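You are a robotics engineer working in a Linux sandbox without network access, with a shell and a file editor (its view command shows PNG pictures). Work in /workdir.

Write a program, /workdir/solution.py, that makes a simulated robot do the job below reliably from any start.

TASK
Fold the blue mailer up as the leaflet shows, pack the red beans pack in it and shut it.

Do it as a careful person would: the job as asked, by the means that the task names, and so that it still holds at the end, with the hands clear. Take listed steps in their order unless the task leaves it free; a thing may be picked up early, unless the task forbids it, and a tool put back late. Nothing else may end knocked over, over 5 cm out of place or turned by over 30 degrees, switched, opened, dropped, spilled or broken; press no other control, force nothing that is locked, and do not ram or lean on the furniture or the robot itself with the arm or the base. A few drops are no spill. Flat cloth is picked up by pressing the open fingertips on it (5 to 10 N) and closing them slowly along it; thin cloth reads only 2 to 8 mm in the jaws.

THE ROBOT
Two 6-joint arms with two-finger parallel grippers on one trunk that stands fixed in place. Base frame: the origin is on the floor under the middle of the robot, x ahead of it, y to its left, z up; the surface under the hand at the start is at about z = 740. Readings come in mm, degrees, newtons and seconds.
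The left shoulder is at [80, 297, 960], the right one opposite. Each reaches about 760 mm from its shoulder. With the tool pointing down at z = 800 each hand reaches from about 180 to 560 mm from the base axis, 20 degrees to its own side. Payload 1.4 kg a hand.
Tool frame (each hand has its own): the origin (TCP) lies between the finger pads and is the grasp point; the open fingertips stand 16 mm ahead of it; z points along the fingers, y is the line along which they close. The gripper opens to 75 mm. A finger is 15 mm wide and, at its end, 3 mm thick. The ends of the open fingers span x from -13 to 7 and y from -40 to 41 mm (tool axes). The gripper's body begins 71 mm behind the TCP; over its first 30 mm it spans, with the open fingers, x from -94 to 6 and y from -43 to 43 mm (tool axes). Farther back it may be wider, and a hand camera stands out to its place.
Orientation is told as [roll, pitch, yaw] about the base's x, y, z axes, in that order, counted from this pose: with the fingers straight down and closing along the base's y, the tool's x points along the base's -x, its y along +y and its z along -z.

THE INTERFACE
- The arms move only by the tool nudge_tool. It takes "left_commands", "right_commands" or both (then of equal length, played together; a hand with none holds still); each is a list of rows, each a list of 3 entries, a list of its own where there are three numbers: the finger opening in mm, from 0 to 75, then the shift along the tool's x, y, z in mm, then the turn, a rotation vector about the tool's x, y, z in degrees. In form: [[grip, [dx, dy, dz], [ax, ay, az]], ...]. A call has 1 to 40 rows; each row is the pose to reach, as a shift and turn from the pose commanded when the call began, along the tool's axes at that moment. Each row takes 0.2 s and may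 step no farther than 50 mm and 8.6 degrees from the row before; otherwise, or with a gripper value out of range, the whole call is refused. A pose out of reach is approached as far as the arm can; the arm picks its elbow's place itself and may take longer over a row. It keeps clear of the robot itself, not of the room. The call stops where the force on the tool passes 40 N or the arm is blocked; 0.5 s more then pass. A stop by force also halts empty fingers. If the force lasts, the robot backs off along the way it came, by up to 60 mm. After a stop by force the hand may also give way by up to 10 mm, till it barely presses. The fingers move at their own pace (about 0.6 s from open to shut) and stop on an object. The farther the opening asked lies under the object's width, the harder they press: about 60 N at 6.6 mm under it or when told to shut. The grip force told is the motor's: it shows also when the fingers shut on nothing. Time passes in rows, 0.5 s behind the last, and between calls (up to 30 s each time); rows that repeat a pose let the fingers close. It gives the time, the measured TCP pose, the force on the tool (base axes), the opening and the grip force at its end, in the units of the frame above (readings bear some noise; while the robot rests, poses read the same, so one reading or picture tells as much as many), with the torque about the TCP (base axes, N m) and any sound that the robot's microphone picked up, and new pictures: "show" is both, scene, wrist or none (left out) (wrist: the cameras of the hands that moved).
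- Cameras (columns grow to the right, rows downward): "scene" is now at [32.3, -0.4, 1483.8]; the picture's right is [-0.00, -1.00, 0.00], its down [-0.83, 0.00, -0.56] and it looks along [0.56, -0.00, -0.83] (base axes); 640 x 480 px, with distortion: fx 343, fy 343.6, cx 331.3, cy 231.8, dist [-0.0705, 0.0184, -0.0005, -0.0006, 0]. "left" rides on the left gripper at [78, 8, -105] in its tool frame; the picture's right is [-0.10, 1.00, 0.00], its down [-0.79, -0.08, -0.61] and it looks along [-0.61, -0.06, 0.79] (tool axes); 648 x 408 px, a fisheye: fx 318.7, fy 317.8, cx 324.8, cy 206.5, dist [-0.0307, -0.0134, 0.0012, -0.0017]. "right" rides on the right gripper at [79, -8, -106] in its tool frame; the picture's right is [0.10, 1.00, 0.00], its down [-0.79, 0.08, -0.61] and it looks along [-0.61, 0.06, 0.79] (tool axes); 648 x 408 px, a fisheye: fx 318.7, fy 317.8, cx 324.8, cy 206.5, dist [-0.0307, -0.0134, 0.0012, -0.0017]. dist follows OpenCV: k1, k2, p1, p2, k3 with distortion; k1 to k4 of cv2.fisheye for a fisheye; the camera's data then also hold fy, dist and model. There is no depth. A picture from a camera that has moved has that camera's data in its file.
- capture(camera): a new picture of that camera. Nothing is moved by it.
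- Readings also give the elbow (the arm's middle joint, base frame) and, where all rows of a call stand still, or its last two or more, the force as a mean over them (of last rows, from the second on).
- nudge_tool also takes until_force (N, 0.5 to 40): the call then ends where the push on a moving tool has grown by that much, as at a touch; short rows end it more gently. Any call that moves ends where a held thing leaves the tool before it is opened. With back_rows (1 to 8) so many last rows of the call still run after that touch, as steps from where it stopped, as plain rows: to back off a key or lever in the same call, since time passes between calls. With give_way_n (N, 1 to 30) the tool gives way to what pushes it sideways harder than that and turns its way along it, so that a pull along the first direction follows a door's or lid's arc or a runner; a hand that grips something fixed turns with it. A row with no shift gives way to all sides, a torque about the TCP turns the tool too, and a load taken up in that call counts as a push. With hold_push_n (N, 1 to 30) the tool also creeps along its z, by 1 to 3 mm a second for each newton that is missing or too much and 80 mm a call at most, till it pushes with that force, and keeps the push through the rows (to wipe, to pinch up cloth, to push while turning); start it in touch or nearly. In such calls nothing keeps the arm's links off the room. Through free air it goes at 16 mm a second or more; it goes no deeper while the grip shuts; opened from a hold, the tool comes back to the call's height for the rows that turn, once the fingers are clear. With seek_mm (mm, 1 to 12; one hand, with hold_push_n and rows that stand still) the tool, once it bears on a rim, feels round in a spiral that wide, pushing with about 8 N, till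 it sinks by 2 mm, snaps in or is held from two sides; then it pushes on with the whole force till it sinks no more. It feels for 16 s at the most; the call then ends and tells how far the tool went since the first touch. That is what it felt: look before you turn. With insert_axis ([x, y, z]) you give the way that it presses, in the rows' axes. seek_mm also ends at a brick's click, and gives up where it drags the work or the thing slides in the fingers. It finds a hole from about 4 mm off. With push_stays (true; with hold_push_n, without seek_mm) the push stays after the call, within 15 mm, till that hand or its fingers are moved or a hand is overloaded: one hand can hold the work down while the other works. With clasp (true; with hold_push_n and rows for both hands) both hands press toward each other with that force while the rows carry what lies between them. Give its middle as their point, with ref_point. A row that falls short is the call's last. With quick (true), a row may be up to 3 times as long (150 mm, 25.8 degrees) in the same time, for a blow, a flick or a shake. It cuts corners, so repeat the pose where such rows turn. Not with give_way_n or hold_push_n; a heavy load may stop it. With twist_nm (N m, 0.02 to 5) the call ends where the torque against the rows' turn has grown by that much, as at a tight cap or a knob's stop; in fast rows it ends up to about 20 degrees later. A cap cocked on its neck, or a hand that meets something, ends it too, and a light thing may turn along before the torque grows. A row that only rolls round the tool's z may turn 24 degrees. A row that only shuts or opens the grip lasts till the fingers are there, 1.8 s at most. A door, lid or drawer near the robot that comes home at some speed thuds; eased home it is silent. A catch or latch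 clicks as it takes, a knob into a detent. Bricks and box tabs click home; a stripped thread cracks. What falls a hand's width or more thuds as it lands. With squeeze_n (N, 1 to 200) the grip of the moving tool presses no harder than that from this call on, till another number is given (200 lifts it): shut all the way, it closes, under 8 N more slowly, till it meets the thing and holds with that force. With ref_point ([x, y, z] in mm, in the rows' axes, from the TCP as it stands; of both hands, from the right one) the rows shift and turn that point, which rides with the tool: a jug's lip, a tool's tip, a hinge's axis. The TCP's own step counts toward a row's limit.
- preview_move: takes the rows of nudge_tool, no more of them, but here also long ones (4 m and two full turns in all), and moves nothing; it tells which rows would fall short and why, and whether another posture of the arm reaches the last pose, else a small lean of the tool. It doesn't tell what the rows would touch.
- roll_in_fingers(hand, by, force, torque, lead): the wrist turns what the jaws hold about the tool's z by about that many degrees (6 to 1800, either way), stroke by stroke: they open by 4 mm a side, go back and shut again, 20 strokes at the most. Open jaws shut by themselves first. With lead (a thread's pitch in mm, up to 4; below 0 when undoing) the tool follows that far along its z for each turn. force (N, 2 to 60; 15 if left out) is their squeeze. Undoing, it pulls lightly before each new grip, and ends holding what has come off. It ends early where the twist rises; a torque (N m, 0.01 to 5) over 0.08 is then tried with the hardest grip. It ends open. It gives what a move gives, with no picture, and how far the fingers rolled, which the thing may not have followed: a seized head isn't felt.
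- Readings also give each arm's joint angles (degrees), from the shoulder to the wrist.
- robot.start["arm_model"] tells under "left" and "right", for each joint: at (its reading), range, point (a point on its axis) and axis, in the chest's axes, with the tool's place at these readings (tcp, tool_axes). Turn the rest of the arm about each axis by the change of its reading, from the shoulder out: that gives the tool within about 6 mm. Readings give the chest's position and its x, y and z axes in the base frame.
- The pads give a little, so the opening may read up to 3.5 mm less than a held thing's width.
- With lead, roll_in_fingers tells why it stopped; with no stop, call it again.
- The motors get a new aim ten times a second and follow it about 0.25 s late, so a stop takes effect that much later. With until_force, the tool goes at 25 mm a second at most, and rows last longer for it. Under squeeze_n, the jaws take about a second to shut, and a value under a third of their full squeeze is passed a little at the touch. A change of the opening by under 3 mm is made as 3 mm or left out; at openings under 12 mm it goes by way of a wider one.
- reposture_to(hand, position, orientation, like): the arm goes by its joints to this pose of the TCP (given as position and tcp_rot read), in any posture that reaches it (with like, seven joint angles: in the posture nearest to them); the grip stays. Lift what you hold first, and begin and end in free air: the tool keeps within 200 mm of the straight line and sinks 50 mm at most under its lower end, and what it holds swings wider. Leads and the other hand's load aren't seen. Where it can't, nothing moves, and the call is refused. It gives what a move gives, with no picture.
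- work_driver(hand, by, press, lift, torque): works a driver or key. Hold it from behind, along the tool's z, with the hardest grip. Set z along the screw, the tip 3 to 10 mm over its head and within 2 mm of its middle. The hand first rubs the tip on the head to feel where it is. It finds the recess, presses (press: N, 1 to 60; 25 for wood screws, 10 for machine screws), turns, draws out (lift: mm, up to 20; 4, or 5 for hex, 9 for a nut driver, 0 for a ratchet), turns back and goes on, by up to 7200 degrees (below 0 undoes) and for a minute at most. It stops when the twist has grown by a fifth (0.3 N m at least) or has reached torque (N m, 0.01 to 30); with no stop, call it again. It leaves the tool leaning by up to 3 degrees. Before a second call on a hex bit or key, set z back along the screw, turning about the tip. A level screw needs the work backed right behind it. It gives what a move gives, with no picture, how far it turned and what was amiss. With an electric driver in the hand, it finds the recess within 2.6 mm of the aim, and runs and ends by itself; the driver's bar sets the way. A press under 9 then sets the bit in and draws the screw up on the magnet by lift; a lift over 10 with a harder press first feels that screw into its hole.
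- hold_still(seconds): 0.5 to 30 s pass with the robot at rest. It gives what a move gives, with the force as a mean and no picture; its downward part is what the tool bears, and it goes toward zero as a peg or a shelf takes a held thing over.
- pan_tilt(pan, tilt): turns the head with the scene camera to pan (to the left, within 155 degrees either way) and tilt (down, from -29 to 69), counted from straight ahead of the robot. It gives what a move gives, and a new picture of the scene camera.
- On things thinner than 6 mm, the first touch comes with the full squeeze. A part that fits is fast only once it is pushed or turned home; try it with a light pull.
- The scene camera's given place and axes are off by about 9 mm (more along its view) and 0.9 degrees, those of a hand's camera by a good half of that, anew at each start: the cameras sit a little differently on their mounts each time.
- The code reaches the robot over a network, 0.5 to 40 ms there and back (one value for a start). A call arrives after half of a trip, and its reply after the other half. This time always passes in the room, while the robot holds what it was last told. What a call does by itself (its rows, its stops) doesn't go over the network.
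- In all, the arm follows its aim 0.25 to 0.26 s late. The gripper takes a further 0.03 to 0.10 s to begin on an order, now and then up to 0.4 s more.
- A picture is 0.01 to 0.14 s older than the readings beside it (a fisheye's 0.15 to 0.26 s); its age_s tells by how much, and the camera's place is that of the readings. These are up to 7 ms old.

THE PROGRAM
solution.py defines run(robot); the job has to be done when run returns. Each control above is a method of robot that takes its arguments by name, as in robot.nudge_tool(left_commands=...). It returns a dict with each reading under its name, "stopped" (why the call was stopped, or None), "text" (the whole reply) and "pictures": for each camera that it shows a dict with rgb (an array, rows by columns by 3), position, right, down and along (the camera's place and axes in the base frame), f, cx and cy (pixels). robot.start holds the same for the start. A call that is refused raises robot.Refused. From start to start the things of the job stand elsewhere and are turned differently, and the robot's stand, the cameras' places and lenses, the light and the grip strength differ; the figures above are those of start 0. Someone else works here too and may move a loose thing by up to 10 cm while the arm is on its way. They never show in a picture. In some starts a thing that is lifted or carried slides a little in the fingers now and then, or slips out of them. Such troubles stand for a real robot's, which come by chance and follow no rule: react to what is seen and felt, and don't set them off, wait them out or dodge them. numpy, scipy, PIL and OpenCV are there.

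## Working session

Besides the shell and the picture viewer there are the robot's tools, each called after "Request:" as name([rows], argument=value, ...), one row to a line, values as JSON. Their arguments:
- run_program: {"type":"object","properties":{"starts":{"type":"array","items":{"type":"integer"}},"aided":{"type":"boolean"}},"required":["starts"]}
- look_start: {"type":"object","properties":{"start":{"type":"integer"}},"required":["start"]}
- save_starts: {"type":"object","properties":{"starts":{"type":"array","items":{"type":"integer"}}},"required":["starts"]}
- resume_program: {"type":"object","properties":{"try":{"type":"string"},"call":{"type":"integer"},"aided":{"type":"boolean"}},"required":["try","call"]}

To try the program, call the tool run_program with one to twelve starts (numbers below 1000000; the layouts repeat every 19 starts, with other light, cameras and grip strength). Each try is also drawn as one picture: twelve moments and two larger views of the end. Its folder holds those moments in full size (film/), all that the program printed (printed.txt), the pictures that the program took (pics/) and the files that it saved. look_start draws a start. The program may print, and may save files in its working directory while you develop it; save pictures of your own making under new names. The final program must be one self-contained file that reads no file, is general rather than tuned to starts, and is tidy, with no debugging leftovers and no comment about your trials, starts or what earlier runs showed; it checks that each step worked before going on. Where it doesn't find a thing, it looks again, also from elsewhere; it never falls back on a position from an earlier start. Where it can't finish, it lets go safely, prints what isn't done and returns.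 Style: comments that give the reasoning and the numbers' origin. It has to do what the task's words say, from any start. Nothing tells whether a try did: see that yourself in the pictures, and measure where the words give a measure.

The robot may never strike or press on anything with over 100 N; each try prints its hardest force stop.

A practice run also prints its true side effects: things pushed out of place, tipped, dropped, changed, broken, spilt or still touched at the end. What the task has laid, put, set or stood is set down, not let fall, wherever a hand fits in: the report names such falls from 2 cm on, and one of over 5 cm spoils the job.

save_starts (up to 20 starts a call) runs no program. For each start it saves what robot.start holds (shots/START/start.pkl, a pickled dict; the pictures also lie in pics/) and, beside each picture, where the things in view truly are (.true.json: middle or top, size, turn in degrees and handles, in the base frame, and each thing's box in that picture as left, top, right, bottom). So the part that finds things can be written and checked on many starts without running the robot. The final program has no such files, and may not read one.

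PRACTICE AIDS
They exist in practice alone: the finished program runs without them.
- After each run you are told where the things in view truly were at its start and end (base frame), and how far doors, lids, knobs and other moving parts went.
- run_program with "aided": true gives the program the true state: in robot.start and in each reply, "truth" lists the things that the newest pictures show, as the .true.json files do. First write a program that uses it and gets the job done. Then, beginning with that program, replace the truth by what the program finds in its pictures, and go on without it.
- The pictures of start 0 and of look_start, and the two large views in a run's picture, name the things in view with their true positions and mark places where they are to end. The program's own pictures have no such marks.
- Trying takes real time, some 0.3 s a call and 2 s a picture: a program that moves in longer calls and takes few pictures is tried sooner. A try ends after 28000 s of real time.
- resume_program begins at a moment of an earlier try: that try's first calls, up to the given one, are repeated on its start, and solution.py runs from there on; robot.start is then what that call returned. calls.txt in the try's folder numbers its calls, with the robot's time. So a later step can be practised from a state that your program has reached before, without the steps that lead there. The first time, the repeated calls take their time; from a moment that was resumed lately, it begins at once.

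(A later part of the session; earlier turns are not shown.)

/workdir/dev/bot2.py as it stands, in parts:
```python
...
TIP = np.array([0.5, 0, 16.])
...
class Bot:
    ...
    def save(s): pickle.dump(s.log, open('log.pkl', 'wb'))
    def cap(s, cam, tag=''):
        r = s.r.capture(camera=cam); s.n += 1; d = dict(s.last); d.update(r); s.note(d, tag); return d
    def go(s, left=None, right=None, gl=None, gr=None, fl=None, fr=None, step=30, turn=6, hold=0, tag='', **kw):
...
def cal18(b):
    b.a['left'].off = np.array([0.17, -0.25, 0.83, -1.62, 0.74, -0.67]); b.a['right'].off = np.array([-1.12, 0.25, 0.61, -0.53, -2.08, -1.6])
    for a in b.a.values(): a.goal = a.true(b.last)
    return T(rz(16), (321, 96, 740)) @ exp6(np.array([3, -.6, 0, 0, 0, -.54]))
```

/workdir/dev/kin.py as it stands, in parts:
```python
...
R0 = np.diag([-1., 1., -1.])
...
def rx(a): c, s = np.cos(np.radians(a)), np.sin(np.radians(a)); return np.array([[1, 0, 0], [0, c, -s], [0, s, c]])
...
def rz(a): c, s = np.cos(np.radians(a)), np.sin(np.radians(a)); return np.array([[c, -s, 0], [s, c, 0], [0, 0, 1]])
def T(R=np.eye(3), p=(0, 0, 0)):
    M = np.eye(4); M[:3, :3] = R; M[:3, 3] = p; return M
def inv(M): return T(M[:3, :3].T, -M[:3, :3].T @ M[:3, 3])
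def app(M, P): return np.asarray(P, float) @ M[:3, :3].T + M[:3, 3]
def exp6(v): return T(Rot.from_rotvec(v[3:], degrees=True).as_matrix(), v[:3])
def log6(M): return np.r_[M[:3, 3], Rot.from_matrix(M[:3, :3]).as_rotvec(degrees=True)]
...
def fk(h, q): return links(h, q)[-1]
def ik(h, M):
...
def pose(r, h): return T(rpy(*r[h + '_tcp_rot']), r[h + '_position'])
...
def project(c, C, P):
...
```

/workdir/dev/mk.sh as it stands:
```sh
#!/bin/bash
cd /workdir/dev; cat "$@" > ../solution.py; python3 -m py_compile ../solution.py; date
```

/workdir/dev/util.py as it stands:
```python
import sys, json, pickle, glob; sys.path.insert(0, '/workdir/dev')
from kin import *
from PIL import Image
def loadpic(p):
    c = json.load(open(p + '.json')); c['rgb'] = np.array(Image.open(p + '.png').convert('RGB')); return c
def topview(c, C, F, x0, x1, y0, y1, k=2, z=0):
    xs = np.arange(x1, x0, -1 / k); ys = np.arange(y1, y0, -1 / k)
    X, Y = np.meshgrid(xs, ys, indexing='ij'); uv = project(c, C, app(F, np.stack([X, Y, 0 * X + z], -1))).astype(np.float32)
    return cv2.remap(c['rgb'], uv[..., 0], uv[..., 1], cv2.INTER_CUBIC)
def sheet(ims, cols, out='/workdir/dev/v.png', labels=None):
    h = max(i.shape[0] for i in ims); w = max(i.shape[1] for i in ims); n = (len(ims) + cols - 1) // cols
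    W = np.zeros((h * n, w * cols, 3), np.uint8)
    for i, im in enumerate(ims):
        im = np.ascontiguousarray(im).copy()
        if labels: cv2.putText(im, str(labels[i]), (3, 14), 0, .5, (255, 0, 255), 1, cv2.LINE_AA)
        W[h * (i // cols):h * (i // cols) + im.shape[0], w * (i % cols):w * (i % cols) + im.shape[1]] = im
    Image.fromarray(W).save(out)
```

View /workdir/dev/v.png

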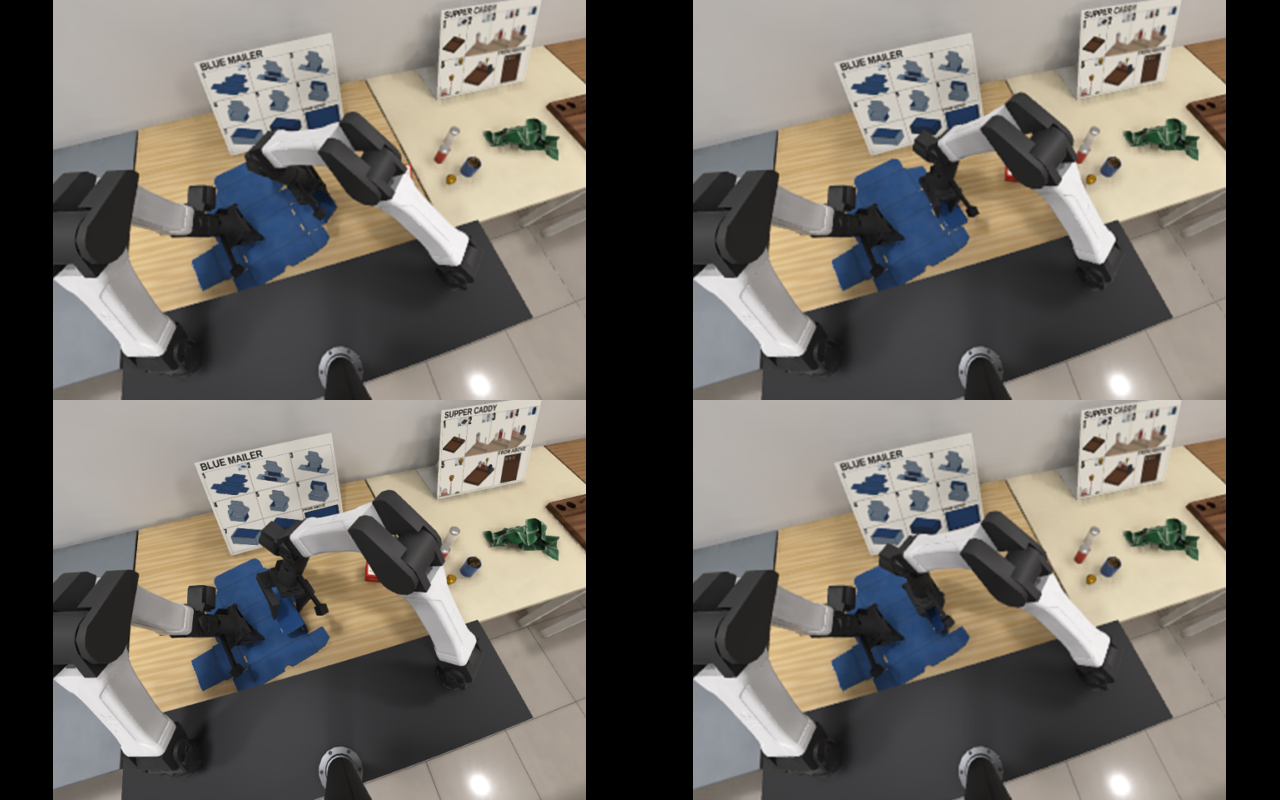

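```bash
cd /workdir/dev; python3 -c "
import pickle; print(pickle.load(open('cal18.pkl','rb')))
"
cat > e4.py <<'E'
def run(robot):
    b = Bot(robot); F = cal18(b)
    try: work(b, F)
    finally: b.save()
def work(b, F):
    Lp = T(rx(-62) @ rz(-90) @ R0, (370, 110, 900))
    P = lambda yaw: T(rz(yaw) @ R0, (370, -70, 800))
    b.go(right=T(R0, (340, -200, 900)), left=T(R0, (340, 230, 930)))
    b.go(Lp, P(0), gl=75, gr=75, hold=2); b.cap('left'); b.cap('scene')
    b.go(gr=0, hold=3); b.cap('left')
    b.go(right=P(90), hold=2); b.cap('left')
    b.go(gr=75, hold=3); b.cap('left'); b.cap('scene')
    b.go(right=P(-70), hold=2); b.cap('left')
    b.go(gr=0, hold=3); b.cap('left')
E
./mk.sh kin.py bot2.py e4.py; python3 -c "
exec(open('../solution.py').read())
print(ik('left',T(rx(-62) @ rz(-90) @ R0, (370, 110, 900))@T(p=-TIP)))
for y in (0,90,-70): print(ik('right',T(rz(y) @ R0, (370, -70, 800))@T(p=-TIP)))
"
```

```text
[('left', {'stopped': None, 'clock': 6.1, 'left_position': [380.7, 272.6, 853.7], 'left_tcp_rot': [20.5, -38.3, -104.0], 'left_ft_force': [-3.1, -0.3, 1.1], 'left_mean force': [-3.66, -0.62, -0.22], 'left_ft_torque': [0.01, 0.05, 0.03], 'left_opening': 75.0, 'left_finger_force': 0.1, 'left_joint angles': [-9.5, 10.2, 0.0, 128.2, 34.7, 47.8, -103.6], 'left_elbow': [126.0, 311.0, 1219.9], 'right_position': [259.2, -402.7, 950.0], 'right_tcp_rot': [0.0, 0.7, 0.0], 'right_ft_force': [2.3, -0.8, 0.0], 'right_mean force': [1.63, -1.25, 0.5], 'right_ft_torque': [0.0, 0.02, 0.05], 'right_opening': 75.0, 'right_finger_force': 0.1, 'right_joint angles': [-22.7, -0.7, 0.0, 112.3, 69.0, 90.3, -22.7], 'right_elbow': [75.0, -306.1, 1224.0], "left joints allow a turn about the tool's z of": [10.0, -230.0], 'chest position': [-0.0, -0.1, 960.2], 'chest axes': [[1.0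, 0.0, 0.0], [0.0, 1.0, 0.0], [0.0, 0.0, 1.0]], 'head pan, tilt': [-16.7, 62.1], 'truth': [{'name': 'blue mailer', 'centre': [321.0, 96.0, 741.0], 'size': [196.0, 108.0, 3.0], 'yaw': -74.0, 'tilt': 0, 'foot_top_z': [740.0, 743.0]}, {'name': 'red beans pack', 'centre': [412.0, -306.0, 758.0], 'size': [145.0, 56.0, 36.0], 'yaw': -111.0, 'tilt': 0, 'foot_top_z': [740.0, 776.0]}, {'name': 'blue mailer inside', 'top': [325.0, 97.0, 743.0], 'size': [152.0, 81.0], 'yaw': -74.0}, {'name': 'blue mailer left back ear', 'centre': [371.0, 233.0, 741.0], 'handles': [[362.0, 249.0, 741.0]], 'moves': 'turns', 'axis': [0.96, 0.27, 0.0], 'pivot': [379.0, 210.0, 741.0], 'now': 0.0, 'shut_open': [90.0, 0.0]}, {'name': 'blue mailer left lid wing', 'centre': [455.0, 247.0, 741.0], 'handles': [[459.0, 272.0, 741.0]], 'moves': 'turns', 'axis': [0.96, 0.27, 0.0], 'pivot': [460.0, 224.0, 741.0], 'now': 0.0, 'shut_open': [90.0, 0.0]}, {'name': 'blue mailer left wall top', 'centre': [277.0, 255.0, 741.0], 'moves': 'turns', 'axis': [0.96, 0.27, 0.0], 'pivot': [278.0, 251.0, 741.0], 'now': 0.0, 'shut_open': [90.0, 0.0]}, {'name': 'blue mailer left outer wall', 'centre': [287.0, 221.0, 741.0], 'moves': 'turns', 'axis': [0.96, 0.27, 0.0], 'pivot': [295.0, 191.0, 741.0], 'now': -0.0, 'shut_open': [90.0, 0.0]}, {'name': 'blue mailer left inner wall', 'centre': [268.0, 288.0, 741.0], 'handles': [[262.0, 310.0, 741.0]], 'moves': 'turns', 'axis': [0.96, 0.27, 0.0], 'pivot': [277.0, 258.0, 741.0], 'now': 0.0, 'shut_open': [90.0, 0.0]}, {'name': 'blue mailer back wall', 'centre': [404.0, 119.0, 741.0], 'moves': 'turns', 'axis': [0.27, -0.96, 0.0], 'pivot': [373.0, 110.0, 741.0], 'now': -0.0, 'shut_open': [90.0, 0.0]}, {'name': 'blue mailer lid', 'centre': [485.0, 141.0, 741.0], 'moves': 'turns', 'axis': [0.27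, -0.96, 0.0], 'pivot': [434.0, 127.0, 741.0], 'now': -0.0, 'shut_open': [90.0, 0.0]}, {'name': 'carrying knob', 'centre': [332.0, -491.0, 755.0], 'size': [30.0, 30.0, 31.0], 'yaw': -90.0, 'tilt': 0, 'foot_top_z': [740.0, 771.0]}, {'name': 'blue mailer left front ear', 'centre': [209.0, 188.0, 741.0], 'handles': [[208.0, 206.0, 741.0]], 'moves': 'turns', 'axis': [0.96, 0.27, 0.0], 'pivot': [213.0, 164.0, 741.0], 'now': -0.0, 'shut_open': [90.0, 0.0]}, {'name': 'blue mailer tuck flap', 'centre': [562.0, 163.0, 741.0], 'handles': [[581.0, 168.0, 741.0]], 'moves': 'turns', 'axis': [0.27, -0.96, 0.0], 'pivot': [535.0, 155.0, 741.0], 'now': -0.0, 'shut_open': [90.0, 0.0]}, {'name': 'cayenne shaker', 'centre': [422.0, -501.0, 774.0], 'size': [34.0, 34.0, 68.0], 'yaw': -90.0, 'tilt': 0, 'foot_top_z': [740.0, 808.0]}, {'name': 'toothpick cup', 'centre': [352.0, -571.0, 774.0], 'size': [48.0, 48.0, 68.0], 'yaw': -90.0, 'tilt': 0, 'foot_top_z': [740.0, 808.0]}, {'name': 'blue mailer front wall', 'centre': [239.0, 73.0, 741.0], 'moves': 'turns', 'axis': [-0.27, 0.96, 0.0], 'pivot': [269.0, 81.0, 741.0], 'now': 0.0, 'shut_open': [90.0, 0.0]}], 'cmd': {'left': array([[ 2.01960193e-01,  9.58411781e-01,  2.01640618e-01,
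         3.84726132e+02],
       [ 7.56372442e-01, -2.18373830e-02, -6.53776611e-01,
         2.70957706e+02],
       [-6.22183903e-01,  2.84552257e-01, -7.29326541e-01,
         8.56067361e+02],
       [ 0.00000000e+00,  0.00000000e+00,  0.00000000e+00,
         1.00000000e+00]]), 'right': array([[-1.00000000e+00, -3.54246391e-19, -6.61200259e-21,
         2.60000000e+02],
       [-6.05356190e-19,  1.00000000e+00,  7.39150726e-19,
        -4.00000000e+02],
       [-2.56513400e-21,  1.36447358e-18, -1.00000000e+00,
         9.50000000e+02],
       [ 0.00000000e+00,  0.00000000e+00,  0.00000000e+00,
         1.00000000e+00]])}, 'tag': 'cal', 'n': 2}, array([[ 9.38491191e-01, -3.44897711e-01, -1.67288121e-02,
         3.82700000e+02],
       [-9.12025886e-02, -2.00859912e-01, -9.75365257e-01,
         4.02700000e+02],
       [ 3.33041097e-01,  9.16897412e-01, -2.19960822e-01,
         8.84800000e+02],
       [ 0.00000000e+00,  0.00000000e+00,  0.00000000e+00,
         1.00000000e+00]]), array([[ 9.38163265e-01, -3.46168627e-01,  4.11953076e-03,
         3.79835263e+02],
       [-7.57725986e-02, -2.16935786e-01, -9.73240658e-01,
         4.08148645e+02],
       [ 3.37799056e-01,  9.12746485e-01, -2.29751282e-01,
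         8.83776773e+02],
       [ 0.00000000e+00,  0.00000000e+00,  0.00000000e+00,
         1.00000000e+00]])), ('left', {'stopped': None, 'clock': 7.8, 'left_position': [360.4, 247.5, 827.9], 'left_tcp_rot': [8.5, -44.7, -76.6], 'left_ft_force': [2.1, 1.7, -1.0], 'left_mean force': [2.98, 1.64, -0.65], 'left_ft_torque': [0.0, 0.01, -0.03], 'left_opening': 75.0, 'left_finger_force': 0.1, 'left_joint angles': [-5.3, 7.3, 0.0, 140.8, 12.9, 48.1, -71.1], 'left_elbow': [113.0, 305.0, 1222.1], 'right_position': [259.2, -402.6, 949.9], 'right_tcp_rot': [0.0, 0.7, 0.0], 'right_ft_force': [0.7, -1.8, 0.1], 'right_mean force': [1.31, -1.2, 0.55], 'right_ft_torque': [0.01, 0.02, 0.04], 'right_opening': 75.0, 'right_finger_force': 0.1, 'right_joint angles': [-22.7, -0.7, 0.0, 112.3, 69.0, 90.3, -22.7], 'right_elbow': [75.0, -306.1, 1224.0], "left joints allow a turn about the tool's z of": [40.0, -200.0], 'chest position': [-0.0, -0.1, 960.2], 'chest axes': [[1.0, 0.0, 0.0], [0.0, 1.0, 0.0], [0.0, 0.0, 1.0]], 'head pan, tilt': [-16.7, 62.1], 'truth': [{'name': 'blue mailer', 'centre': [321.0, 96.0, 741.0], 'size': [196.0, 108.0, 3.0], 'yaw': -74.0, 'tilt': 0, 'foot_top_z': [740.0, 743.0]}, {'name': 'red beans pack', 'centre': [412.0, -306.0, 758.0], 'size': [145.0, 56.0, 36.0], 'yaw': -111.0, 'tilt': 0, 'foot_top_z': [740.0, 776.0]}, {'name': 'blue mailer inside', 'top': [325.0, 97.0, 743.0], 'size': [152.0, 81.0], 'yaw': -74.0}, {'name': 'blue mailer left back ear', 'centre': [371.0, 233.0, 741.0], 'handles': [[362.0, 249.0, 741.0]], 'moves': 'turns', 'axis': [0.96, 0.27, 0.0], 'pivot': [379.0, 210.0, 741.0], 'now': 0.0, 'shut_open': [90.0, 0.0]}, {'name': 'blue mailer left outer wall', 'centre': [287.0, 221.0, 741.0], 'moves': 'turns', 'axis': [0.96, 0.27, 0.0], 'pivot': [295.0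, 191.0, 741.0], 'now': -0.0, 'shut_open': [90.0, 0.0]}, {'name': 'blue mailer left wall top', 'centre': [277.0, 255.0, 741.0], 'moves': 'turns', 'axis': [0.96, 0.27, 0.0], 'pivot': [278.0, 251.0, 741.0], 'now': 0.0, 'shut_open': [90.0, 0.0]}, {'name': 'blue mailer left lid wing', 'centre': [455.0, 247.0, 741.0], 'handles': [[459.0, 272.0, 741.0]], 'moves': 'turns', 'axis': [0.96, 0.27, 0.0], 'pivot': [460.0, 224.0, 741.0], 'now': 0.0, 'shut_open': [90.0, 0.0]}, {'name': 'blue mailer left inner wall', 'centre': [268.0, 288.0, 741.0], 'handles': [[262.0, 310.0, 741.0]], 'moves': 'turns', 'axis': [0.96, 0.27, 0.0], 'pivot': [277.0, 258.0, 741.0], 'now': 0.0, 'shut_open': [90.0, 0.0]}, {'name': 'blue mailer back wall', 'centre': [404.0, 119.0, 741.0], 'moves': 'turns', 'axis': [0.27, -0.96, 0.0], 'pivot': [373.0, 110.0, 741.0], 'now': -0.0, 'shut_open': [90.0, 0.0]}, {'name': 'blue mailer left front ear', 'centre': [209.0, 188.0, 741.0], 'handles': [[208.0, 206.0, 741.0]], 'moves': 'turns', 'axis': [0.96, 0.27, 0.0], 'pivot': [213.0, 164.0, 741.0], 'now': -0.0, 'shut_open': [90.0, 0.0]}, {'name': 'blue mailer lid', 'centre': [485.0, 141.0, 741.0], 'moves': 'turns', 'axis': [0.27, -0.96, 0.0], 'pivot': [434.0, 127.0, 741.0], 'now': -0.0, 'shut_open': [90.0, 0.0]}, {'name': 'carrying knob', 'centre': [332.0, -491.0, 755.0], 'size': [30.0, 30.0, 31.0], 'yaw': -90.0, 'tilt': 0, 'foot_top_z': [740.0, 771.0]}, {'name': 'blue mailer front wall', 'centre': [239.0, 73.0, 741.0], 'moves': 'turns', 'axis': [-0.27, 0.96, 0.0], 'pivot': [269.0, 81.0, 741.0], 'now': 0.0, 'shut_open': [90.0, 0.0]}, {'name': 'blue mailer tuck flap', 'centre': [562.0, 163.0, 741.0], 'handles': [[581.0, 168.0, 741.0]], 'moves': 'turns', 'axis': [0.27, -0.96, 0.0], 'pivot': [535.0, 155.0, 741.0], 'now': -0.0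, 'shut_open': [90.0, 0.0]}, {'name': 'cayenne shaker', 'centre': [422.0, -501.0, 774.0], 'size': [34.0, 34.0, 68.0], 'yaw': -90.0, 'tilt': 0, 'foot_top_z': [740.0, 808.0]}, {'name': 'toothpick cup', 'centre': [352.0, -571.0, 774.0], 'size': [48.0, 48.0, 68.0], 'yaw': -90.0, 'tilt': 0, 'foot_top_z': [740.0, 808.0]}], 'cmd': {'left': array([[-1.62773642e-01,  9.38100509e-01,  3.05732198e-01,
         3.59345589e+02],
       [ 6.95274158e-01,  3.28915773e-01, -6.39068274e-01,
         2.46632407e+02],
       [-7.00070415e-01,  1.08544226e-01, -7.05775860e-01,
         8.29462896e+02],
       [ 0.00000000e+00,  0.00000000e+00,  0.00000000e+00,
         1.00000000e+00]]), 'right': array([[-1.00000000e+00, -3.54246391e-19, -6.61200259e-21,
         2.60000000e+02],
       [-6.05356190e-19,  1.00000000e+00,  7.39150726e-19,
        -4.00000000e+02],
       [-2.56513400e-21,  1.36447358e-18, -1.00000000e+00,
         9.50000000e+02],
       [ 0.00000000e+00,  0.00000000e+00,  0.00000000e+00,
         1.00000000e+00]])}, 'tag': 'cal', 'n': 3}, array([[ 9.50339857e-01, -1.28827962e-01,  2.83297570e-01,
         3.22800000e+02],
       [ 2.59235374e-01, -1.75977965e-01, -9.49646659e-01,
         3.74600000e+02],
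       [ 1.72195173e-01,  9.75927821e-01, -1.33842109e-01,
         8.47800000e+02],
       [ 0.00000000e+00,  0.00000000e+00,  0.00000000e+00,
         1.00000000e+00]]), array([[ 9.42948771e-01, -1.33898494e-01,  3.04825866e-01,
         3.18033873e+02],
       [ 2.78445914e-01, -1.84776329e-01, -9.42510255e-01,
         3.80683861e+02],
       [ 1.82525308e-01,  9.73616404e-01, -1.36951123e-01,
         8.45361795e+02],
       [ 0.00000000e+00,  0.00000000e+00,  0.00000000e+00,
         1.00000000e+00]])), ('left', {'stopped': None, 'clock': 11.1, 'left_position': [378.1, 178.7, 851.0], 'left_tcp_rot': [-6.7, 5.3, -133.4], 'left_ft_force': [-2.2, 2.0, -0.6], 'left_mean force': [-3.29, 2.22, -0.01], 'left_ft_torque': [-0.03, 0.01, 0.03], 'left_opening': 75.0, 'left_finger_force': 0.0, 'left_joint angles': [31.3, 23.4, 0.0, 108.0, 54.0, 96.5, -101.4], 'left_elbow': [167.0, 235.1, 1202.0], 'right_position': [259.1, -402.5, 949.9], 'right_tcp_rot': [0.0, 0.7, 0.0], 'right_ft_force': [1.0, -1.8, 1.3], 'right_mean force': [1.7, -1.18, 0.81], 'right_ft_torque': [-0.02, 0.06, 0.0], 'right_opening': 75.0, 'right_finger_force': 0.0, 'right_joint angles': [-22.7, -0.8, 0.0, 112.4, 69.0, 90.3, -22.7], 'right_elbow': [75.0, -306.1, 1224.0], "left joints allow a turn about the tool's z of": [10.0, -230.0], 'chest position': [-0.0, -0.1, 960.2], 'chest axes': [[1.0, 0.0, 0.0], [0.0, 1.0, 0.0], [0.0, 0.0, 1.0]], 'head pan, tilt': [-16.7, 62.1], 'truth': [{'name': 'blue mailer', 'centre': [321.0, 96.0, 741.0], 'size': [196.0, 108.0, 3.0], 'yaw': -74.0, 'tilt': 0, 'foot_top_z': [740.0, 743.0]}, {'name': 'red beans pack', 'centre': [412.0, -306.0, 758.0], 'size': [145.0, 56.0, 36.0], 'yaw': -111.0, 'tilt': 0, 'foot_top_z': [740.0, 776.0]}, {'name': 'blue mailer inside', 'top': [325.0, 97.0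, 743.0], 'size': [152.0, 81.0], 'yaw': -74.0}, {'name': 'blue mailer left back ear', 'centre': [371.0, 233.0, 741.0], 'handles': [[362.0, 249.0, 741.0]], 'moves': 'turns', 'axis': [0.96, 0.27, 0.0], 'pivot': [379.0, 210.0, 741.0], 'now': 0.0, 'shut_open': [90.0, 0.0]}, {'name': 'blue mailer back wall', 'centre': [404.0, 119.0, 741.0], 'moves': 'turns', 'axis': [0.27, -0.96, 0.0], 'pivot': [373.0, 110.0, 741.0], 'now': -0.0, 'shut_open': [90.0, 0.0]}, {'name': 'blue mailer left outer wall', 'centre': [287.0, 221.0, 741.0], 'moves': 'turns', 'axis': [0.96, 0.27, 0.0], 'pivot': [295.0, 191.0, 741.0], 'now': -0.0, 'shut_open': [90.0, 0.0]}, {'name': 'blue mailer left lid wing', 'centre': [455.0, 247.0, 741.0], 'handles': [[459.0, 272.0, 741.0]], 'moves': 'turns', 'axis': [0.96, 0.27, 0.0], 'pivot': [460.0, 224.0, 741.0], 'now': 0.0, 'shut_open': [90.0, 0.0]}, {'name': 'blue mailer lid', 'centre': [485.0, 141.0, 741.0], 'moves': 'turns', 'axis': [0.27, -0.96, 0.0], 'pivot': [434.0, 127.0, 741.0], 'now': -0.0, 'shut_open': [90.0, 0.0]}, {'name': 'blue mailer left wall top', 'centre': [277.0, 255.0, 741.0], 'moves': 'turns', 'axis': [0.96, 0.27, 0.0], 'pivot': [278.0, 251.0, 741.0], 'now': 0.0, 'shut_open': [90.0, 0.0]}, {'name': 'blue mailer left inner wall', 'centre': [268.0, 288.0, 741.0], 'handles': [[262.0, 310.0, 741.0]], 'moves': 'turns', 'axis': [0.96, 0.27, 0.0], 'pivot': [277.0, 258.0, 741.0], 'now': 0.0, 'shut_open': [90.0, 0.0]}, {'name': 'blue mailer left front ear', 'centre': [209.0, 188.0, 741.0], 'handles': [[208.0, 206.0, 741.0]], 'moves': 'turns', 'axis': [0.96, 0.27, 0.0], 'pivot': [213.0, 164.0, 741.0], 'now': -0.0, 'shut_open': [90.0, 0.0]}, {'name': 'blue mailer front wall', 'centre': [239.0, 73.0, 741.0], 'moves': 'turns', 'axis': [-0.27, 0.96, 0.0], 'pivot':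 [269.0, 81.0, 741.0], 'now': 0.0, 'shut_open': [90.0, 0.0]}, {'name': 'blue mailer right back ear', 'centre': [434.0, 4.0, 741.0], 'handles': [[435.0, -15.0, 741.0]], 'moves': 'turns', 'axis': [-0.96, -0.27, 0.0], 'pivot': [430.0, 27.0, 741.0], 'now': 0.0, 'shut_open': [90.0, 0.0]}, {'name': 'blue mailer tuck flap', 'centre': [562.0, 163.0, 741.0], 'handles': [[581.0, 168.0, 741.0]], 'moves': 'turns', 'axis': [0.27, -0.96, 0.0], 'pivot': [535.0, 155.0, 741.0], 'now': -0.0, 'shut_open': [90.0, 0.0]}, {'name': 'carrying knob', 'centre': [332.0, -491.0, 755.0], 'size': [30.0, 30.0, 31.0], 'yaw': -90.0, 'tilt': 0, 'foot_top_z': [740.0, 771.0]}, {'name': 'blue mailer right lid wing', 'centre': [514.0, 35.0, 741.0], 'handles': [[531.0, 16.0, 741.0]], 'moves': 'turns', 'axis': [-0.96, -0.27, 0.0], 'pivot': [506.0, 57.0, 741.0], 'now': 0.0, 'shut_open': [90.0, 0.0]}], 'cmd': {'left': array([[ 6.91115095e-01,  7.22410161e-01, -2.19882803e-02,
         3.80517978e+02],
       [ 7.16001181e-01, -6.80203482e-01,  1.57052641e-01,
         1.77093195e+02],
       [ 9.84999189e-02, -1.24285086e-01, -9.87345423e-01,
         8.50371745e+02],
       [ 0.00000000e+00,  0.00000000e+00,  0.00000000e+00,
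         1.00000000e+00]]), 'right': array([[-1.00000000e+00, -3.54246391e-19, -6.61200259e-21,
         2.60000000e+02],
       [-6.05356190e-19,  1.00000000e+00,  7.39150726e-19,
        -4.00000000e+02],
       [-2.56513400e-21,  1.36447358e-18, -1.00000000e+00,
< truncated lines 69-1373 >
...': 0.0, 'shut_open': [90.0, 0.0]}, {'name': 'blue mailer left front ear', 'centre': [209.0, 188.0, 741.0], 'handles': [[208.0, 206.0, 741.0]], 'moves': 'turns', 'axis': [0.96, 0.27, 0.0], 'pivot': [213.0, 164.0, 741.0], 'now': -0.0, 'shut_open': [90.0, 0.0]}, {'name': 'blue mailer left outer wall', 'centre': [287.0, 221.0, 741.0], 'moves': 'turns', 'axis': [0.96, 0.27, 0.0], 'pivot': [295.0, 191.0, 741.0], 'now': -0.0, 'shut_open': [90.0, 0.0]}, {'name': 'blue mailer left wall top', 'centre': [277.0, 255.0, 741.0], 'moves': 'turns', 'axis': [0.96, 0.27, 0.0], 'pivot': [278.0, 251.0, 741.0], 'now': 0.0, 'shut_open': [90.0, 0.0]}, {'name': 'blue mailer back wall', 'centre': [404.0, 119.0, 741.0], 'moves': 'turns', 'axis': [0.27, -0.96, 0.0], 'pivot': [373.0, 110.0, 741.0], 'now': -0.0, 'shut_open': [90.0, 0.0]}, {'name': 'blue mailer left back ear', 'centre': [371.0, 233.0, 741.0], 'handles': [[362.0, 249.0, 741.0]], 'moves': 'turns', 'axis': [0.96, 0.27, 0.0], 'pivot': [379.0, 210.0, 741.0], 'now': 0.0, 'shut_open': [90.0, 0.0]}, {'name': 'blue mailer right front ear', 'centre': [272.0, -41.0, 741.0], 'handles': [[281.0, -58.0, 741.0]], 'moves': 'turns', 'axis': [-0.96, -0.27, 0.0], 'pivot': [264.0, -19.0, 741.0], 'now': -0.0, 'shut_open': [90.0, 0.0]}, {'name': 'blue mailer left inner wall', 'centre': [268.0, 288.0, 741.0], 'handles': [[262.0, 310.0, 741.0]], 'moves': 'turns', 'axis': [0.96, 0.27, 0.0], 'pivot': [277.0, 258.0, 741.0], 'now': 0.0, 'shut_open': [90.0, 0.0]}, {'name':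 'blue mailer right outer wall', 'centre': [356.0, -29.0, 741.0], 'moves': 'turns', 'axis': [-0.96, -0.27, 0.0], 'pivot': [348.0, 1.0, 741.0], 'now': -0.0, 'shut_open': [90.0, 0.0]}, {'name': 'blue mailer right back ear', 'centre': [434.0, 4.0, 741.0], 'handles': [[435.0, -15.0, 741.0]], 'moves': 'turns', 'axis': [-0.96, -0.27, 0.0], 'pivot': [430.0, 27.0, 741.0], 'now': 0.0, 'shut_open': [90.0, 0.0]}, {'name': 'blue mailer right wall top', 'centre': [366.0, -63.0, 741.0], 'moves': 'turns', 'axis': [-0.96, -0.27, 0.0], 'pivot': [365.0, -60.0, 741.0], 'now': 0.0, 'shut_open': [90.0, 0.0]}, {'name': 'blue mailer lid', 'centre': [485.0, 141.0, 741.0], 'moves': 'turns', 'axis': [0.27, -0.96, 0.0], 'pivot': [434.0, 127.0, 741.0], 'now': -0.0, 'shut_open': [90.0, 0.0]}, {'name': 'blue mailer left lid wing', 'centre': [455.0, 247.0, 741.0], 'handles': [[459.0, 272.0, 741.0]], 'moves': 'turns', 'axis': [0.96, 0.27, 0.0], 'pivot': [460.0, 224.0, 741.0], 'now': 0.0, 'shut_open': [90.0, 0.0]}], 'cmd': {'left': array([[-1.00000000e+00,  1.52044355e-17,  1.61283261e-17,
         2.60000000e+02],
       [-1.52044355e-17,  1.00000000e+00,  7.47545123e-17,
         4.30000000e+02],
       [ 1.61283261e-17, -7.47545123e-17, -1.00000000e+00,
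         9.50000000e+02],
       [ 0.00000000e+00,  0.00000000e+00,  0.00000000e+00,
         1.00000000e+00]]), 'right': array([[-7.81698496e-01,  6.16700651e-01, -9.28857830e-02,
         2.62396067e+02],
       [ 5.21287845e-01,  7.27859604e-01,  4.45510246e-01,
         1.30708647e+02],
       [ 3.42354268e-01,  2.99834460e-01, -8.90445311e-01,
         8.63252576e+02],
       [ 0.00000000e+00,  0.00000000e+00,  0.00000000e+00,
         1.00000000e+00]])}, 'tag': 'cal', 'n': 53}, array([[ 5.35210397e-01,  7.26584930e-01,  4.30841236e-01,
         2.05900000e+02],
       [ 7.79905282e-01, -6.20969255e-01,  7.83896336e-02,
         1.14000000e+02],
       [ 3.24495888e-01,  2.94060409e-01, -8.99016626e-01,
         9.83700000e+02],
       [ 0.00000000e+00,  0.00000000e+00,  0.00000000e+00,
         1.00000000e+00]]), array([[ 5.25360228e-01,  7.42364086e-01,  4.15803072e-01,
         2.10529557e+02],
       [ 7.85333076e-01, -6.11131670e-01,  9.88435209e-02,
         1.02283765e+02],
       [ 3.27488306e-01,  2.74615451e-01, -9.04067345e-01,
         9.79536123e+02],
       [ 0.00000000e+00,  0.00000000e+00,  0.00000000e+00,
         1.00000000e+00]])), ('right', {'stopped': None, 'clock': 172.5, 'left_position': [259.9, 428.3, 949.8], 'left_tcp_rot': [0.2, -0.4, 0.2], 'left_ft_force': [-1.3, -0.5, 0.3], 'left_mean force': [-0.4, -0.33, -0.29], 'left_ft_torque': [0.0, -0.03, 0.04], 'left_opening': 75.0, 'left_finger_force': 0.0, 'left_joint angles': [-27.8, 0.8, 0.0, 110.6, 68.2, 90.0, -27.6], 'left_elbow': [81.1, 311.0, 1224.0], 'right_position': [380.3, -3.3, 905.5], 'right_tcp_rot': [-21.0, 30.7, -90.4], 'right_ft_force': [-1.8, 0.0, -0.3], 'right_mean force': [-3.8, -1.49, -0.08], 'right_ft_torque': [-0.04, -0.06, 0.08], 'right_opening': 75.0, 'right_finger_force':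 0.0, 'right_joint angles': [25.3, 39.7, 0.0, 80.9, 67.6, 54.2, 107.2], 'right_elbow': [231.0, -219.1, 1163.1], "right joints allow a turn about the tool's z of": [10.0, -230.0], 'chest position': [-0.0, -0.1, 960.2], 'chest axes': [[1.0, 0.0, 0.0], [0.0, 1.0, 0.0], [0.0, 0.0, 1.0]], 'head pan, tilt': [-16.7, 62.1], 'truth': [{'name': 'blue mailer', 'centre': [321.0, 96.0, 741.0], 'size': [196.0, 108.0, 3.0], 'yaw': -74.0, 'tilt': 0, 'foot_top_z': [740.0, 743.0]}, {'name': 'red beans pack', 'centre': [412.0, -306.0, 758.0], 'size': [145.0, 56.0, 36.0], 'yaw': -111.0, 'tilt': 0, 'foot_top_z': [740.0, 776.0]}, {'name': 'blue mailer inside', 'top': [325.0, 97.0, 743.0], 'size': [152.0, 81.0], 'yaw': -74.0}, {'name': 'blue mailer right outer wall', 'centre': [356.0, -29.0, 741.0], 'moves': 'turns', 'axis': [-0.96, -0.27, 0.0], 'pivot': [348.0, 1.0, 741.0], 'now': -0.0, 'shut_open': [90.0, 0.0]}, {'name': 'blue mailer right back ear', 'centre': [434.0, 4.0, 741.0], 'handles': [[435.0, -15.0, 741.0]], 'moves': 'turns', 'axis': [-0.96, -0.27, 0.0], 'pivot': [430.0, 27.0, 741.0], 'now': 0.0, 'shut_open': [90.0, 0.0]}, {'name': 'blue mailer right wall top', 'centre': [366.0, -63.0, 741.0], 'moves': 'turns', 'axis': [-0.96, -0.27, 0.0], 'pivot': [365.0, -60.0, 741.0], 'now': 0.0, 'shut_open': [90.0, 0.0]}, {'name': 'blue mailer right inner wall', 'centre': [375.0, -96.0, 741.0], 'handles': [[381.0, -119.0, 741.0]], 'moves': 'turns', 'axis': [-0.96, -0.27, 0.0], 'pivot': [366.0, -66.0, 741.0], 'now': 0.0, 'shut_open': [90.0, 0.0]}, {'name': 'blue mailer right front ear', 'centre': [272.0, -41.0, 741.0], 'handles': [[281.0, -58.0, 741.0]], 'moves': 'turns', 'axis': [-0.96, -0.27, 0.0], 'pivot': [264.0, -19.0, 741.0], 'now': -0.0, 'shut_open': [90.0, 0.0]}, {'name': 'blue mailer back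 wall', 'centre': [404.0, 119.0, 741.0], 'moves': 'turns', 'axis': [0.27, -0.96, 0.0], 'pivot': [373.0, 110.0, 741.0], 'now': -0.0, 'shut_open': [90.0, 0.0]}, {'name': 'blue mailer right lid wing', 'centre': [514.0, 35.0, 741.0], 'handles': [[531.0, 16.0, 741.0]], 'moves': 'turns', 'axis': [-0.96, -0.27, 0.0], 'pivot': [506.0, 57.0, 741.0], 'now': 0.0, 'shut_open': [90.0, 0.0]}, {'name': 'blue mailer front wall', 'centre': [239.0, 73.0, 741.0], 'moves': 'turns', 'axis': [-0.27, 0.96, 0.0], 'pivot': [269.0, 81.0, 741.0], 'now': 0.0, 'shut_open': [90.0, 0.0]}, {'name': 'blue mailer lid', 'centre': [485.0, 141.0, 741.0], 'moves': 'turns', 'axis': [0.27, -0.96, 0.0], 'pivot': [434.0, 127.0, 741.0], 'now': -0.0, 'shut_open': [90.0, 0.0]}, {'name': 'blue mailer left inner wall', 'centre': [268.0, 288.0, 741.0], 'handles': [[262.0, 310.0, 741.0]], 'moves': 'turns', 'axis': [0.96, 0.27, 0.0], 'pivot': [277.0, 258.0, 741.0], 'now': 0.0, 'shut_open': [90.0, 0.0]}, {'name': 'blue mailer left wall top', 'centre': [277.0, 255.0, 741.0], 'moves': 'turns', 'axis': [0.96, 0.27, 0.0], 'pivot': [278.0, 251.0, 741.0], 'now': 0.0, 'shut_open': [90.0, 0.0]}, {'name': 'blue mailer left back ear', 'centre': [371.0, 233.0, 741.0], 'handles': [[362.0, 249.0, 741.0]], 'moves': 'turns', 'axis': [0.96, 0.27, 0.0], 'pivot': [379.0, 210.0, 741.0], 'now': 0.0, 'shut_open': [90.0, 0.0]}, {'name': 'blue mailer left outer wall', 'centre': [287.0, 221.0, 741.0], 'moves': 'turns', 'axis': [0.96, 0.27, 0.0], 'pivot': [295.0, 191.0, 741.0], 'now': -0.0, 'shut_open': [90.0, 0.0]}], 'cmd': {'left': array([[-1.00000000e+00,  1.52044355e-17,  1.61283261e-17,
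         2.60000000e+02],
       [-1.52044355e-17,  1.00000000e+00,  7.47545123e-17,
         4.30000000e+02],
       [ 1.61283261e-17, -7.47545123e-17, -1.00000000e+00,
         9.50000000e+02],
       [ 0.00000000e+00,  0.00000000e+00,  0.00000000e+00,
         1.00000000e+00]]), 'right': array([[ 1.88742115e-02,  9.30980341e-01, -3.64581087e-01,
         3.80839394e+02],
       [ 8.56110777e-01,  1.73305590e-01,  4.86867035e-01,
        -1.82855387e+00],
       [ 5.16447578e-01, -3.21311029e-01, -7.93751297e-01,
         9.03660214e+02],
       [ 0.00000000e+00,  0.00000000e+00,  0.00000000e+00,
         1.00000000e+00]])}, 'tag': 'cal', 'n': 54}, array([[ 9.31059344e-01,  2.83694731e-01, -2.29446720e-01,
         4.11500000e+02],
       [ 2.58367907e-01, -9.56649931e-01, -1.34413297e-01,
         1.28000000e+01],
       [-2.57632533e-01,  6.58650876e-02, -9.63995471e-01,
         1.03300000e+03],
       [ 0.00000000e+00,  0.00000000e+00,  0.00000000e+00,
         1.00000000e+00]]), array([[ 9.30231373e-01,  2.88275873e-01, -2.27082835e-01,
         4.10766324e+02],
       [ 2.73031449e-01, -9.57141760e-01, -9.66099286e-02,
         3.45052357e+00],
       [-2.45200776e-01,  2.78688308e-02, -9.69071673e-01,
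         1.03336136e+03],
       [ 0.00000000e+00,  0.00000000e+00,  0.00000000e+00,
         1.00000000e+00]])), ('right', {'stopped': None, 'clock': 178.1, 'left_position': [259.9, 428.3, 949.8], 'left_tcp_rot': [0.2, -0.4, 0.2], 'left_ft_force': [-1.0, -1.1, -0.6], 'left_mean force': [-0.51, -0.35, -0.11], 'left_ft_torque': [-0.01, -0.03, 0.05], 'left_opening': 75.0, 'left_finger_force': 0.1, 'left_joint angles': [-27.8, 0.8, 0.0, 110.6, 68.2, 90.0, -27.6], 'left_elbow': [81.1, 311.0, 1224.0], 'right_position': [297.8, -82.7, 882.2], 'right_tcp_rot': [-1.5, -35.4, 55.2], 'right_ft_force': [1.8, 2.0, 0.0], 'right_mean force': [2.4, 1.52, 0.39], 'right_ft_torque': [-0.06, -0.02, -0.04], 'right_opening': 75.0, 'right_finger_force': 0.0, 'right_joint angles': [40.4, -4.9, 0.0, 136.7, 13.3, 83.0, -12.1], 'right_elbow': [57.9, -302.0, 1223.1], "right joints allow a turn about the tool's z of": [140.0, -110.0], 'chest position': [-0.0, -0.1, 960.2], 'chest axes': [[1.0, 0.0, 0.0], [0.0, 1.0, 0.0], [0.0, 0.0, 1.0]], 'head pan, tilt': [-16.7, 62.1], 'truth': [{'name': 'blue mailer', 'centre': [321.0, 96.0, 741.0], 'size': [196.0, 108.0, 3.0], 'yaw': -74.0, 'tilt': 0, 'foot_top_z': [740.0, 743.0]}, {'name': 'red beans pack', 'centre': [412.0, -306.0, 758.0], 'size': [145.0, 56.0, 36.0], 'yaw': -111.0, 'tilt': 0, 'foot_top_z': [740.0, 776.0]}, {'name': 'blue mailer inside', 'top': [325.0, 97.0, 743.0], 'size': [152.0, 81.0], 'yaw': -74.0}, {'name': 'blue mailer right front ear', 'centre': [272.0, -41.0, 741.0], 'handles': [[281.0, -58.0, 741.0]], 'moves': 'turns', 'axis': [-0.96, -0.27, 0.0], 'pivot': [264.0, -19.0, 741.0], 'now': -0.0, 'shut_open': [90.0, 0.0]}, {'name': 'blue mailer right wall top', 'centre': [366.0, -63.0, 741.0], 'moves': 'turns', 'axis': [-0.96, -0.27, 0.0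], 'pivot': [365.0, -60.0, 741.0], 'now': 0.0, 'shut_open': [90.0, 0.0]}, {'name': 'blue mailer right inner wall', 'centre': [375.0, -96.0, 741.0], 'handles': [[381.0, -119.0, 741.0]], 'moves': 'turns', 'axis': [-0.96, -0.27, 0.0], 'pivot': [366.0, -66.0, 741.0], 'now': 0.0, 'shut_open': [90.0, 0.0]}, {'name': 'blue mailer right outer wall', 'centre': [356.0, -29.0, 741.0], 'moves': 'turns', 'axis': [-0.96, -0.27, 0.0], 'pivot': [348.0, 1.0, 741.0], 'now': -0.0, 'shut_open': [90.0, 0.0]}, {'name': 'blue mailer right back ear', 'centre': [434.0, 4.0, 741.0], 'handles': [[435.0, -15.0, 741.0]], 'moves': 'turns', 'axis': [-0.96, -0.27, 0.0], 'pivot': [430.0, 27.0, 741.0], 'now': 0.0, 'shut_open': [90.0, 0.0]}, {'name': 'blue mailer front wall', 'centre': [239.0, 73.0, 741.0], 'moves': 'turns', 'axis': [-0.27, 0.96, 0.0], 'pivot': [269.0, 81.0, 741.0], 'now': 0.0, 'shut_open': [90.0, 0.0]}, {'name': 'blue mailer left inner wall', 'centre': [268.0, 288.0, 741.0], 'handles': [[262.0, 310.0, 741.0]], 'moves': 'turns', 'axis': [0.96, 0.27, 0.0], 'pivot': [277.0, 258.0, 741.0], 'now': 0.0, 'shut_open': [90.0, 0.0]}, {'name': 'blue mailer back wall', 'centre': [404.0, 119.0, 741.0], 'moves': 'turns', 'axis': [0.27, -0.96, 0.0], 'pivot': [373.0, 110.0, 741.0], 'now': -0.0, 'shut_open': [90.0, 0.0]}, {'name': 'blue mailer left wall top', 'centre': [277.0, 255.0, 741.0], 'moves': 'turns', 'axis': [0.96, 0.27, 0.0], 'pivot': [278.0, 251.0, 741.0], 'now': 0.0, 'shut_open': [90.0, 0.0]}, {'name': 'blue mailer right lid wing', 'centre': [514.0, 35.0, 741.0], 'handles': [[531.0, 16.0, 741.0]], 'moves': 'turns', 'axis': [-0.96, -0.27, 0.0], 'pivot': [506.0, 57.0, 741.0], 'now': 0.0, 'shut_open': [90.0, 0.0]}, {'name': 'blue mailer left outer wall', 'centre': [287.0, 221.0, 741.0], 'moves':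 'turns', 'axis': [0.96, 0.27, 0.0], 'pivot': [295.0, 191.0, 741.0], 'now': -0.0, 'shut_open': [90.0, 0.0]}, {'name': 'blue mailer left back ear', 'centre': [371.0, 233.0, 741.0], 'handles': [[362.0, 249.0, 741.0]], 'moves': 'turns', 'axis': [0.96, 0.27, 0.0], 'pivot': [379.0, 210.0, 741.0], 'now': 0.0, 'shut_open': [90.0, 0.0]}, {'name': 'blue mailer left front ear', 'centre': [209.0, 188.0, 741.0], 'handles': [[208.0, 206.0, 741.0]], 'moves': 'turns', 'axis': [0.96, 0.27, 0.0], 'pivot': [213.0, 164.0, 741.0], 'now': -0.0, 'shut_open': [90.0, 0.0]}], 'cmd': {'left': array([[-1.00000000e+00,  1.52044355e-17,  1.61283261e-17,
         2.60000000e+02],
       [-1.52044355e-17,  1.00000000e+00,  7.47545123e-17,
         4.30000000e+02],
       [ 1.61283261e-17, -7.47545123e-17, -1.00000000e+00,
         9.50000000e+02],
       [ 0.00000000e+00,  0.00000000e+00,  0.00000000e+00,
         1.00000000e+00]]), 'right': array([[-4.52961363e-01, -8.19379200e-01,  3.51345600e-01,
         2.95798030e+02],
       [-6.67730749e-01,  5.72926205e-01,  4.75280139e-01,
        -8.14432921e+01],
       [-5.90729762e-01, -1.93207210e-02, -8.06638121e-01,
         8.84251777e+02],
       [ 0.00000000e+00,  0.00000000e+00,  0.00000000e+00,
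         1.00000000e+00]])}, 'tag': 'cal', 'n': 55}, array([[-8.53281093e-01,  8.86391636e-02,  5.13862312e-01,
         2.30100000e+02],
       [ 5.15639759e-01,  2.90142597e-01,  8.06184168e-01,
        -1.89800000e+02],
       [-7.76338551e-02,  9.52869546e-01, -2.93279069e-01,
         9.22200000e+02],
       [ 0.00000000e+00,  0.00000000e+00,  0.00000000e+00,
         1.00000000e+00]]), array([[-8.70517875e-01,  8.79547369e-02,  4.84213376e-01,
         2.36617643e+02],
       [ 4.88556657e-01,  2.72910034e-01,  8.28753586e-01,
        -1.92081290e+02],
       [-5.92538851e-02,  9.58010479e-01, -2.80543935e-01,
         9.19868643e+02],
       [ 0.00000000e+00,  0.00000000e+00,  0.00000000e+00,
         1.00000000e+00]]))]
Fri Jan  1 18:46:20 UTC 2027
[  9.1  11.5 121.4  30.4  29.3 -71.1]
[33.  40.8 87.2 52.  90.  33. ]
[ 41.5  39.1  90.2  50.7  90.  -48.5]
[ 30.1  31.7 102.7  45.6  90.  100.1]
```

Request:
run_program(starts=[18], aided=true)

```text
start 18: the program ran to its end; ended at 23 s after 15 calls; force stops 0; side effects: none; picture: runs/013_start18/film.png
truly, at the start (base frame, mm): blue mailer middle [321.0, 96.0, 741.0], turned -74.0 degrees; red beans pack middle [412.0, -306.0, 758.0], turned -111.0 degrees; blue mailer inside top [325.0, 97.0, 743.0], turned -74.0 degrees; carrying knob middle [332.0, -491.0, 755.0], turned -90.0 degrees; blue mailer left outer wall middle [287.0, 221.0, 741.0], turned to -0.0 degrees (shut 90.0, open 0.0); toothpick cup middle [352.0, -571.0, 774.0], turned -90.0 degrees; blue mailer front wall middle [239.0, 73.0, 741.0], turned to 0.0 degrees (shut 90.0, open 0.0); blue mailer left front ear middle [209.0, 188.0, 741.0], turned to -0.0 degrees (shut 90.0, open 0.0); blue mailer back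 wall middle [404.0, 119.0, 741.0], turned to -0.0 degrees (shut 90.0, open 0.0); blue mailer left back ear middle [371.0, 233.0, 741.0], turned to 0.0 degrees (shut 90.0, open 0.0); blue mailer left wall top middle [277.0, 255.0, 741.0], turned to 0.0 degrees (shut 90.0, open 0.0); cayenne shaker middle [422.0, -501.0, 774.0], turned -90.0 degrees; blue mailer left inner wall middle [268.0, 288.0, 741.0], turned to 0.0 degrees (shut 90.0, open 0.0); blue mailer right outer wall middle [356.0, -29.0, 741.0], turned to -0.0 degrees (shut 90.0, open 0.0); blue mailer lid middle [485.0, 141.0, 741.0], turned to -0.0 degrees (shut 90.0, open 0.0); blue mailer left lid wing middle [455.0, 247.0, 741.0], turned to 0.0 degrees (shut 90.0, open 0.0)
truly, at the end (base frame, mm): blue mailer middle [321.0, 96.0, 741.0], turned -74.0 degrees; red beans pack middle [412.0, -306.0, 758.0], turned -111.0 degrees; blue mailer inside top [325.0, 97.0, 743.0], turned -74.0 degrees; blue mailer right wall top middle [366.0, -63.0, 741.0], turned to 0.0 degrees (shut 90.0, open 0.0); blue mailer right inner wall middle [375.0, -96.0, 741.0], turned to 0.0 degrees (shut 90.0, open 0.0); blue mailer right outer wall middle [356.0, -29.0, 741.0], turned to -0.0 degrees (shut 90.0, open 0.0); blue mailer right back ear middle [434.0, 4.0, 741.0], turned to 0.0 degrees (shut 90.0, open 0.0); blue mailer right front ear middle [272.0, -41.0, 741.0], turned to -0.0 degrees (shut 90.0, open 0.0); blue mailer back wall middle [404.0, 119.0, 741.0], turned to -0.0 degrees (shut 90.0, open 0.0); blue mailer right lid wing middle [514.0, 35.0, 741.0], turned to 0.0 degrees (shut 90.0, open 0.0); blue mailer left back ear middle [371.0, 233.0, 741.0], turned to 0.0 degrees (shut 90.0, open 0.0);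 blue mailer lid middle [485.0, 141.0, 741.0], turned to -0.0 degrees (shut 90.0, open 0.0); blue mailer front wall middle [239.0, 73.0, 741.0], turned to 0.0 degrees (shut 90.0, open 0.0); blue mailer left outer wall middle [287.0, 221.0, 741.0], turned to -0.0 degrees (shut 90.0, open 0.0); blue mailer left lid wing middle [455.0, 247.0, 741.0], turned to 0.0 degrees (shut 90.0, open 0.0); blue mailer left wall top middle [277.0, 255.0, 741.0], turned to 0.0 degrees (shut 90.0, open 0.0)
truly, parts that move: blue mailer left outer wall turns from 90 (shut) to 0 (open) degrees: -0 at the start, -0 to -0 on the way, -0 at the end; blue mailer front wall turns from 90 (shut) to 0 (open) degrees: 0 at the start, 0 to 0 on the way, 0 at the end; blue mailer left front ear turns from 90 (shut) to 0 (open) degrees: -0 at the start, -0 to -0 on the way, -0 at the end; blue mailer back wall turns from 90 (shut) to 0 (open) degrees: -0 at the start, -0 to -0 on the way, -0 at the end; blue mailer left back ear turns from 90 (shut) to 0 (open) degrees: 0 at the start, 0 to 0 on the way, 0 at the end; blue mailer left wall top turns from 90 (shut) to 0 (open) degrees: 0 at the start, 0 to 0 on the way, 0 at the end; blue mailer left inner wall turns from 90 (shut) to 0 (open) degrees: 0 at the start, 0 to 0 on the way, 0 at the end; blue mailer right outer wall turns from 90 (shut) to 0 (open) degrees: -0 at the start, -0 to -0 on the way, -0 at the end
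```

```bash
cd /workdir/dev; cat > handpic.py <<'E'
from util import *
exec(open('bot2.py').read())
L=[d for d in pickle.load(open('/workdir/runs/013_start18/log.pkl','rb')) if 'left' in d.get('pictures',{}) and d['tag']!='start']
cal=pickle.load(open('cal18.pkl','rb'))
off={'left':np.array([0.17, -0.25, 0.83, -1.62, 0.74, -0.67])}
X=[log6(inv(fk('left',ik('left',pose(d,'left'))+off['left']))@C1) for h,d,C0,C1 in cal if h=='left']
X=np.median(X,0); print(X)
ims=[]
for d in L:
    c=d['pictures']['left']; C=d['true']['left']@T(p=-TIP)@exp6(X); R=d['true']['right']@T(p=-TIP)
    # rectified view on the tool plane that faces the camera
    v=inv(R)[:3,:3]@(C[:3,3]-R[:3,3]); ax=0 if abs(v[1])>abs(v[0]) else 1
    a=np.arange(-130,130,.5); z=np.arange(-190,30,.5); A,Z=np.meshgrid(a,z)
    P=np.stack([A,0*A,Z] if ax==0 else [0*A,A,Z],-1); uv=project(c,C,app(R,P)).astype(np.float32)
    im=cv2.remap(c['rgb'],uv[...,0],uv[...,1],cv2.INTER_CUBIC); im=(255*(im/255.)**.5).astype(np.uint8)
    for k in range(-120,130,20): im[::4,(k+130)*2]=(255,0,0) if k==0 else (0,255,0)
    for k in range(-180,30,20): im[(k+190)*2,::4]=(255,0,0) if k==0 else (0,255,0)
    ims.append(im); print(ax,v,d['right_opening'])
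sheet(ims,3)
E
python3 handpic.py
```

```text
[  85.8    5.8 -108.1  -28.8  -30.9   90. ]
0 [ -5.  329.3 -68.4] 75.0
0 [ -5.6 329.2 -68.5] 0.0
1 [-330.7   -5.1  -69.2] 0.0
1 [-330.6   -8.1  -69.7] 75.0
1 [310.1 117.8 -70.4] 75.0
1 [310.8 117.8 -69.8] 0.0
```

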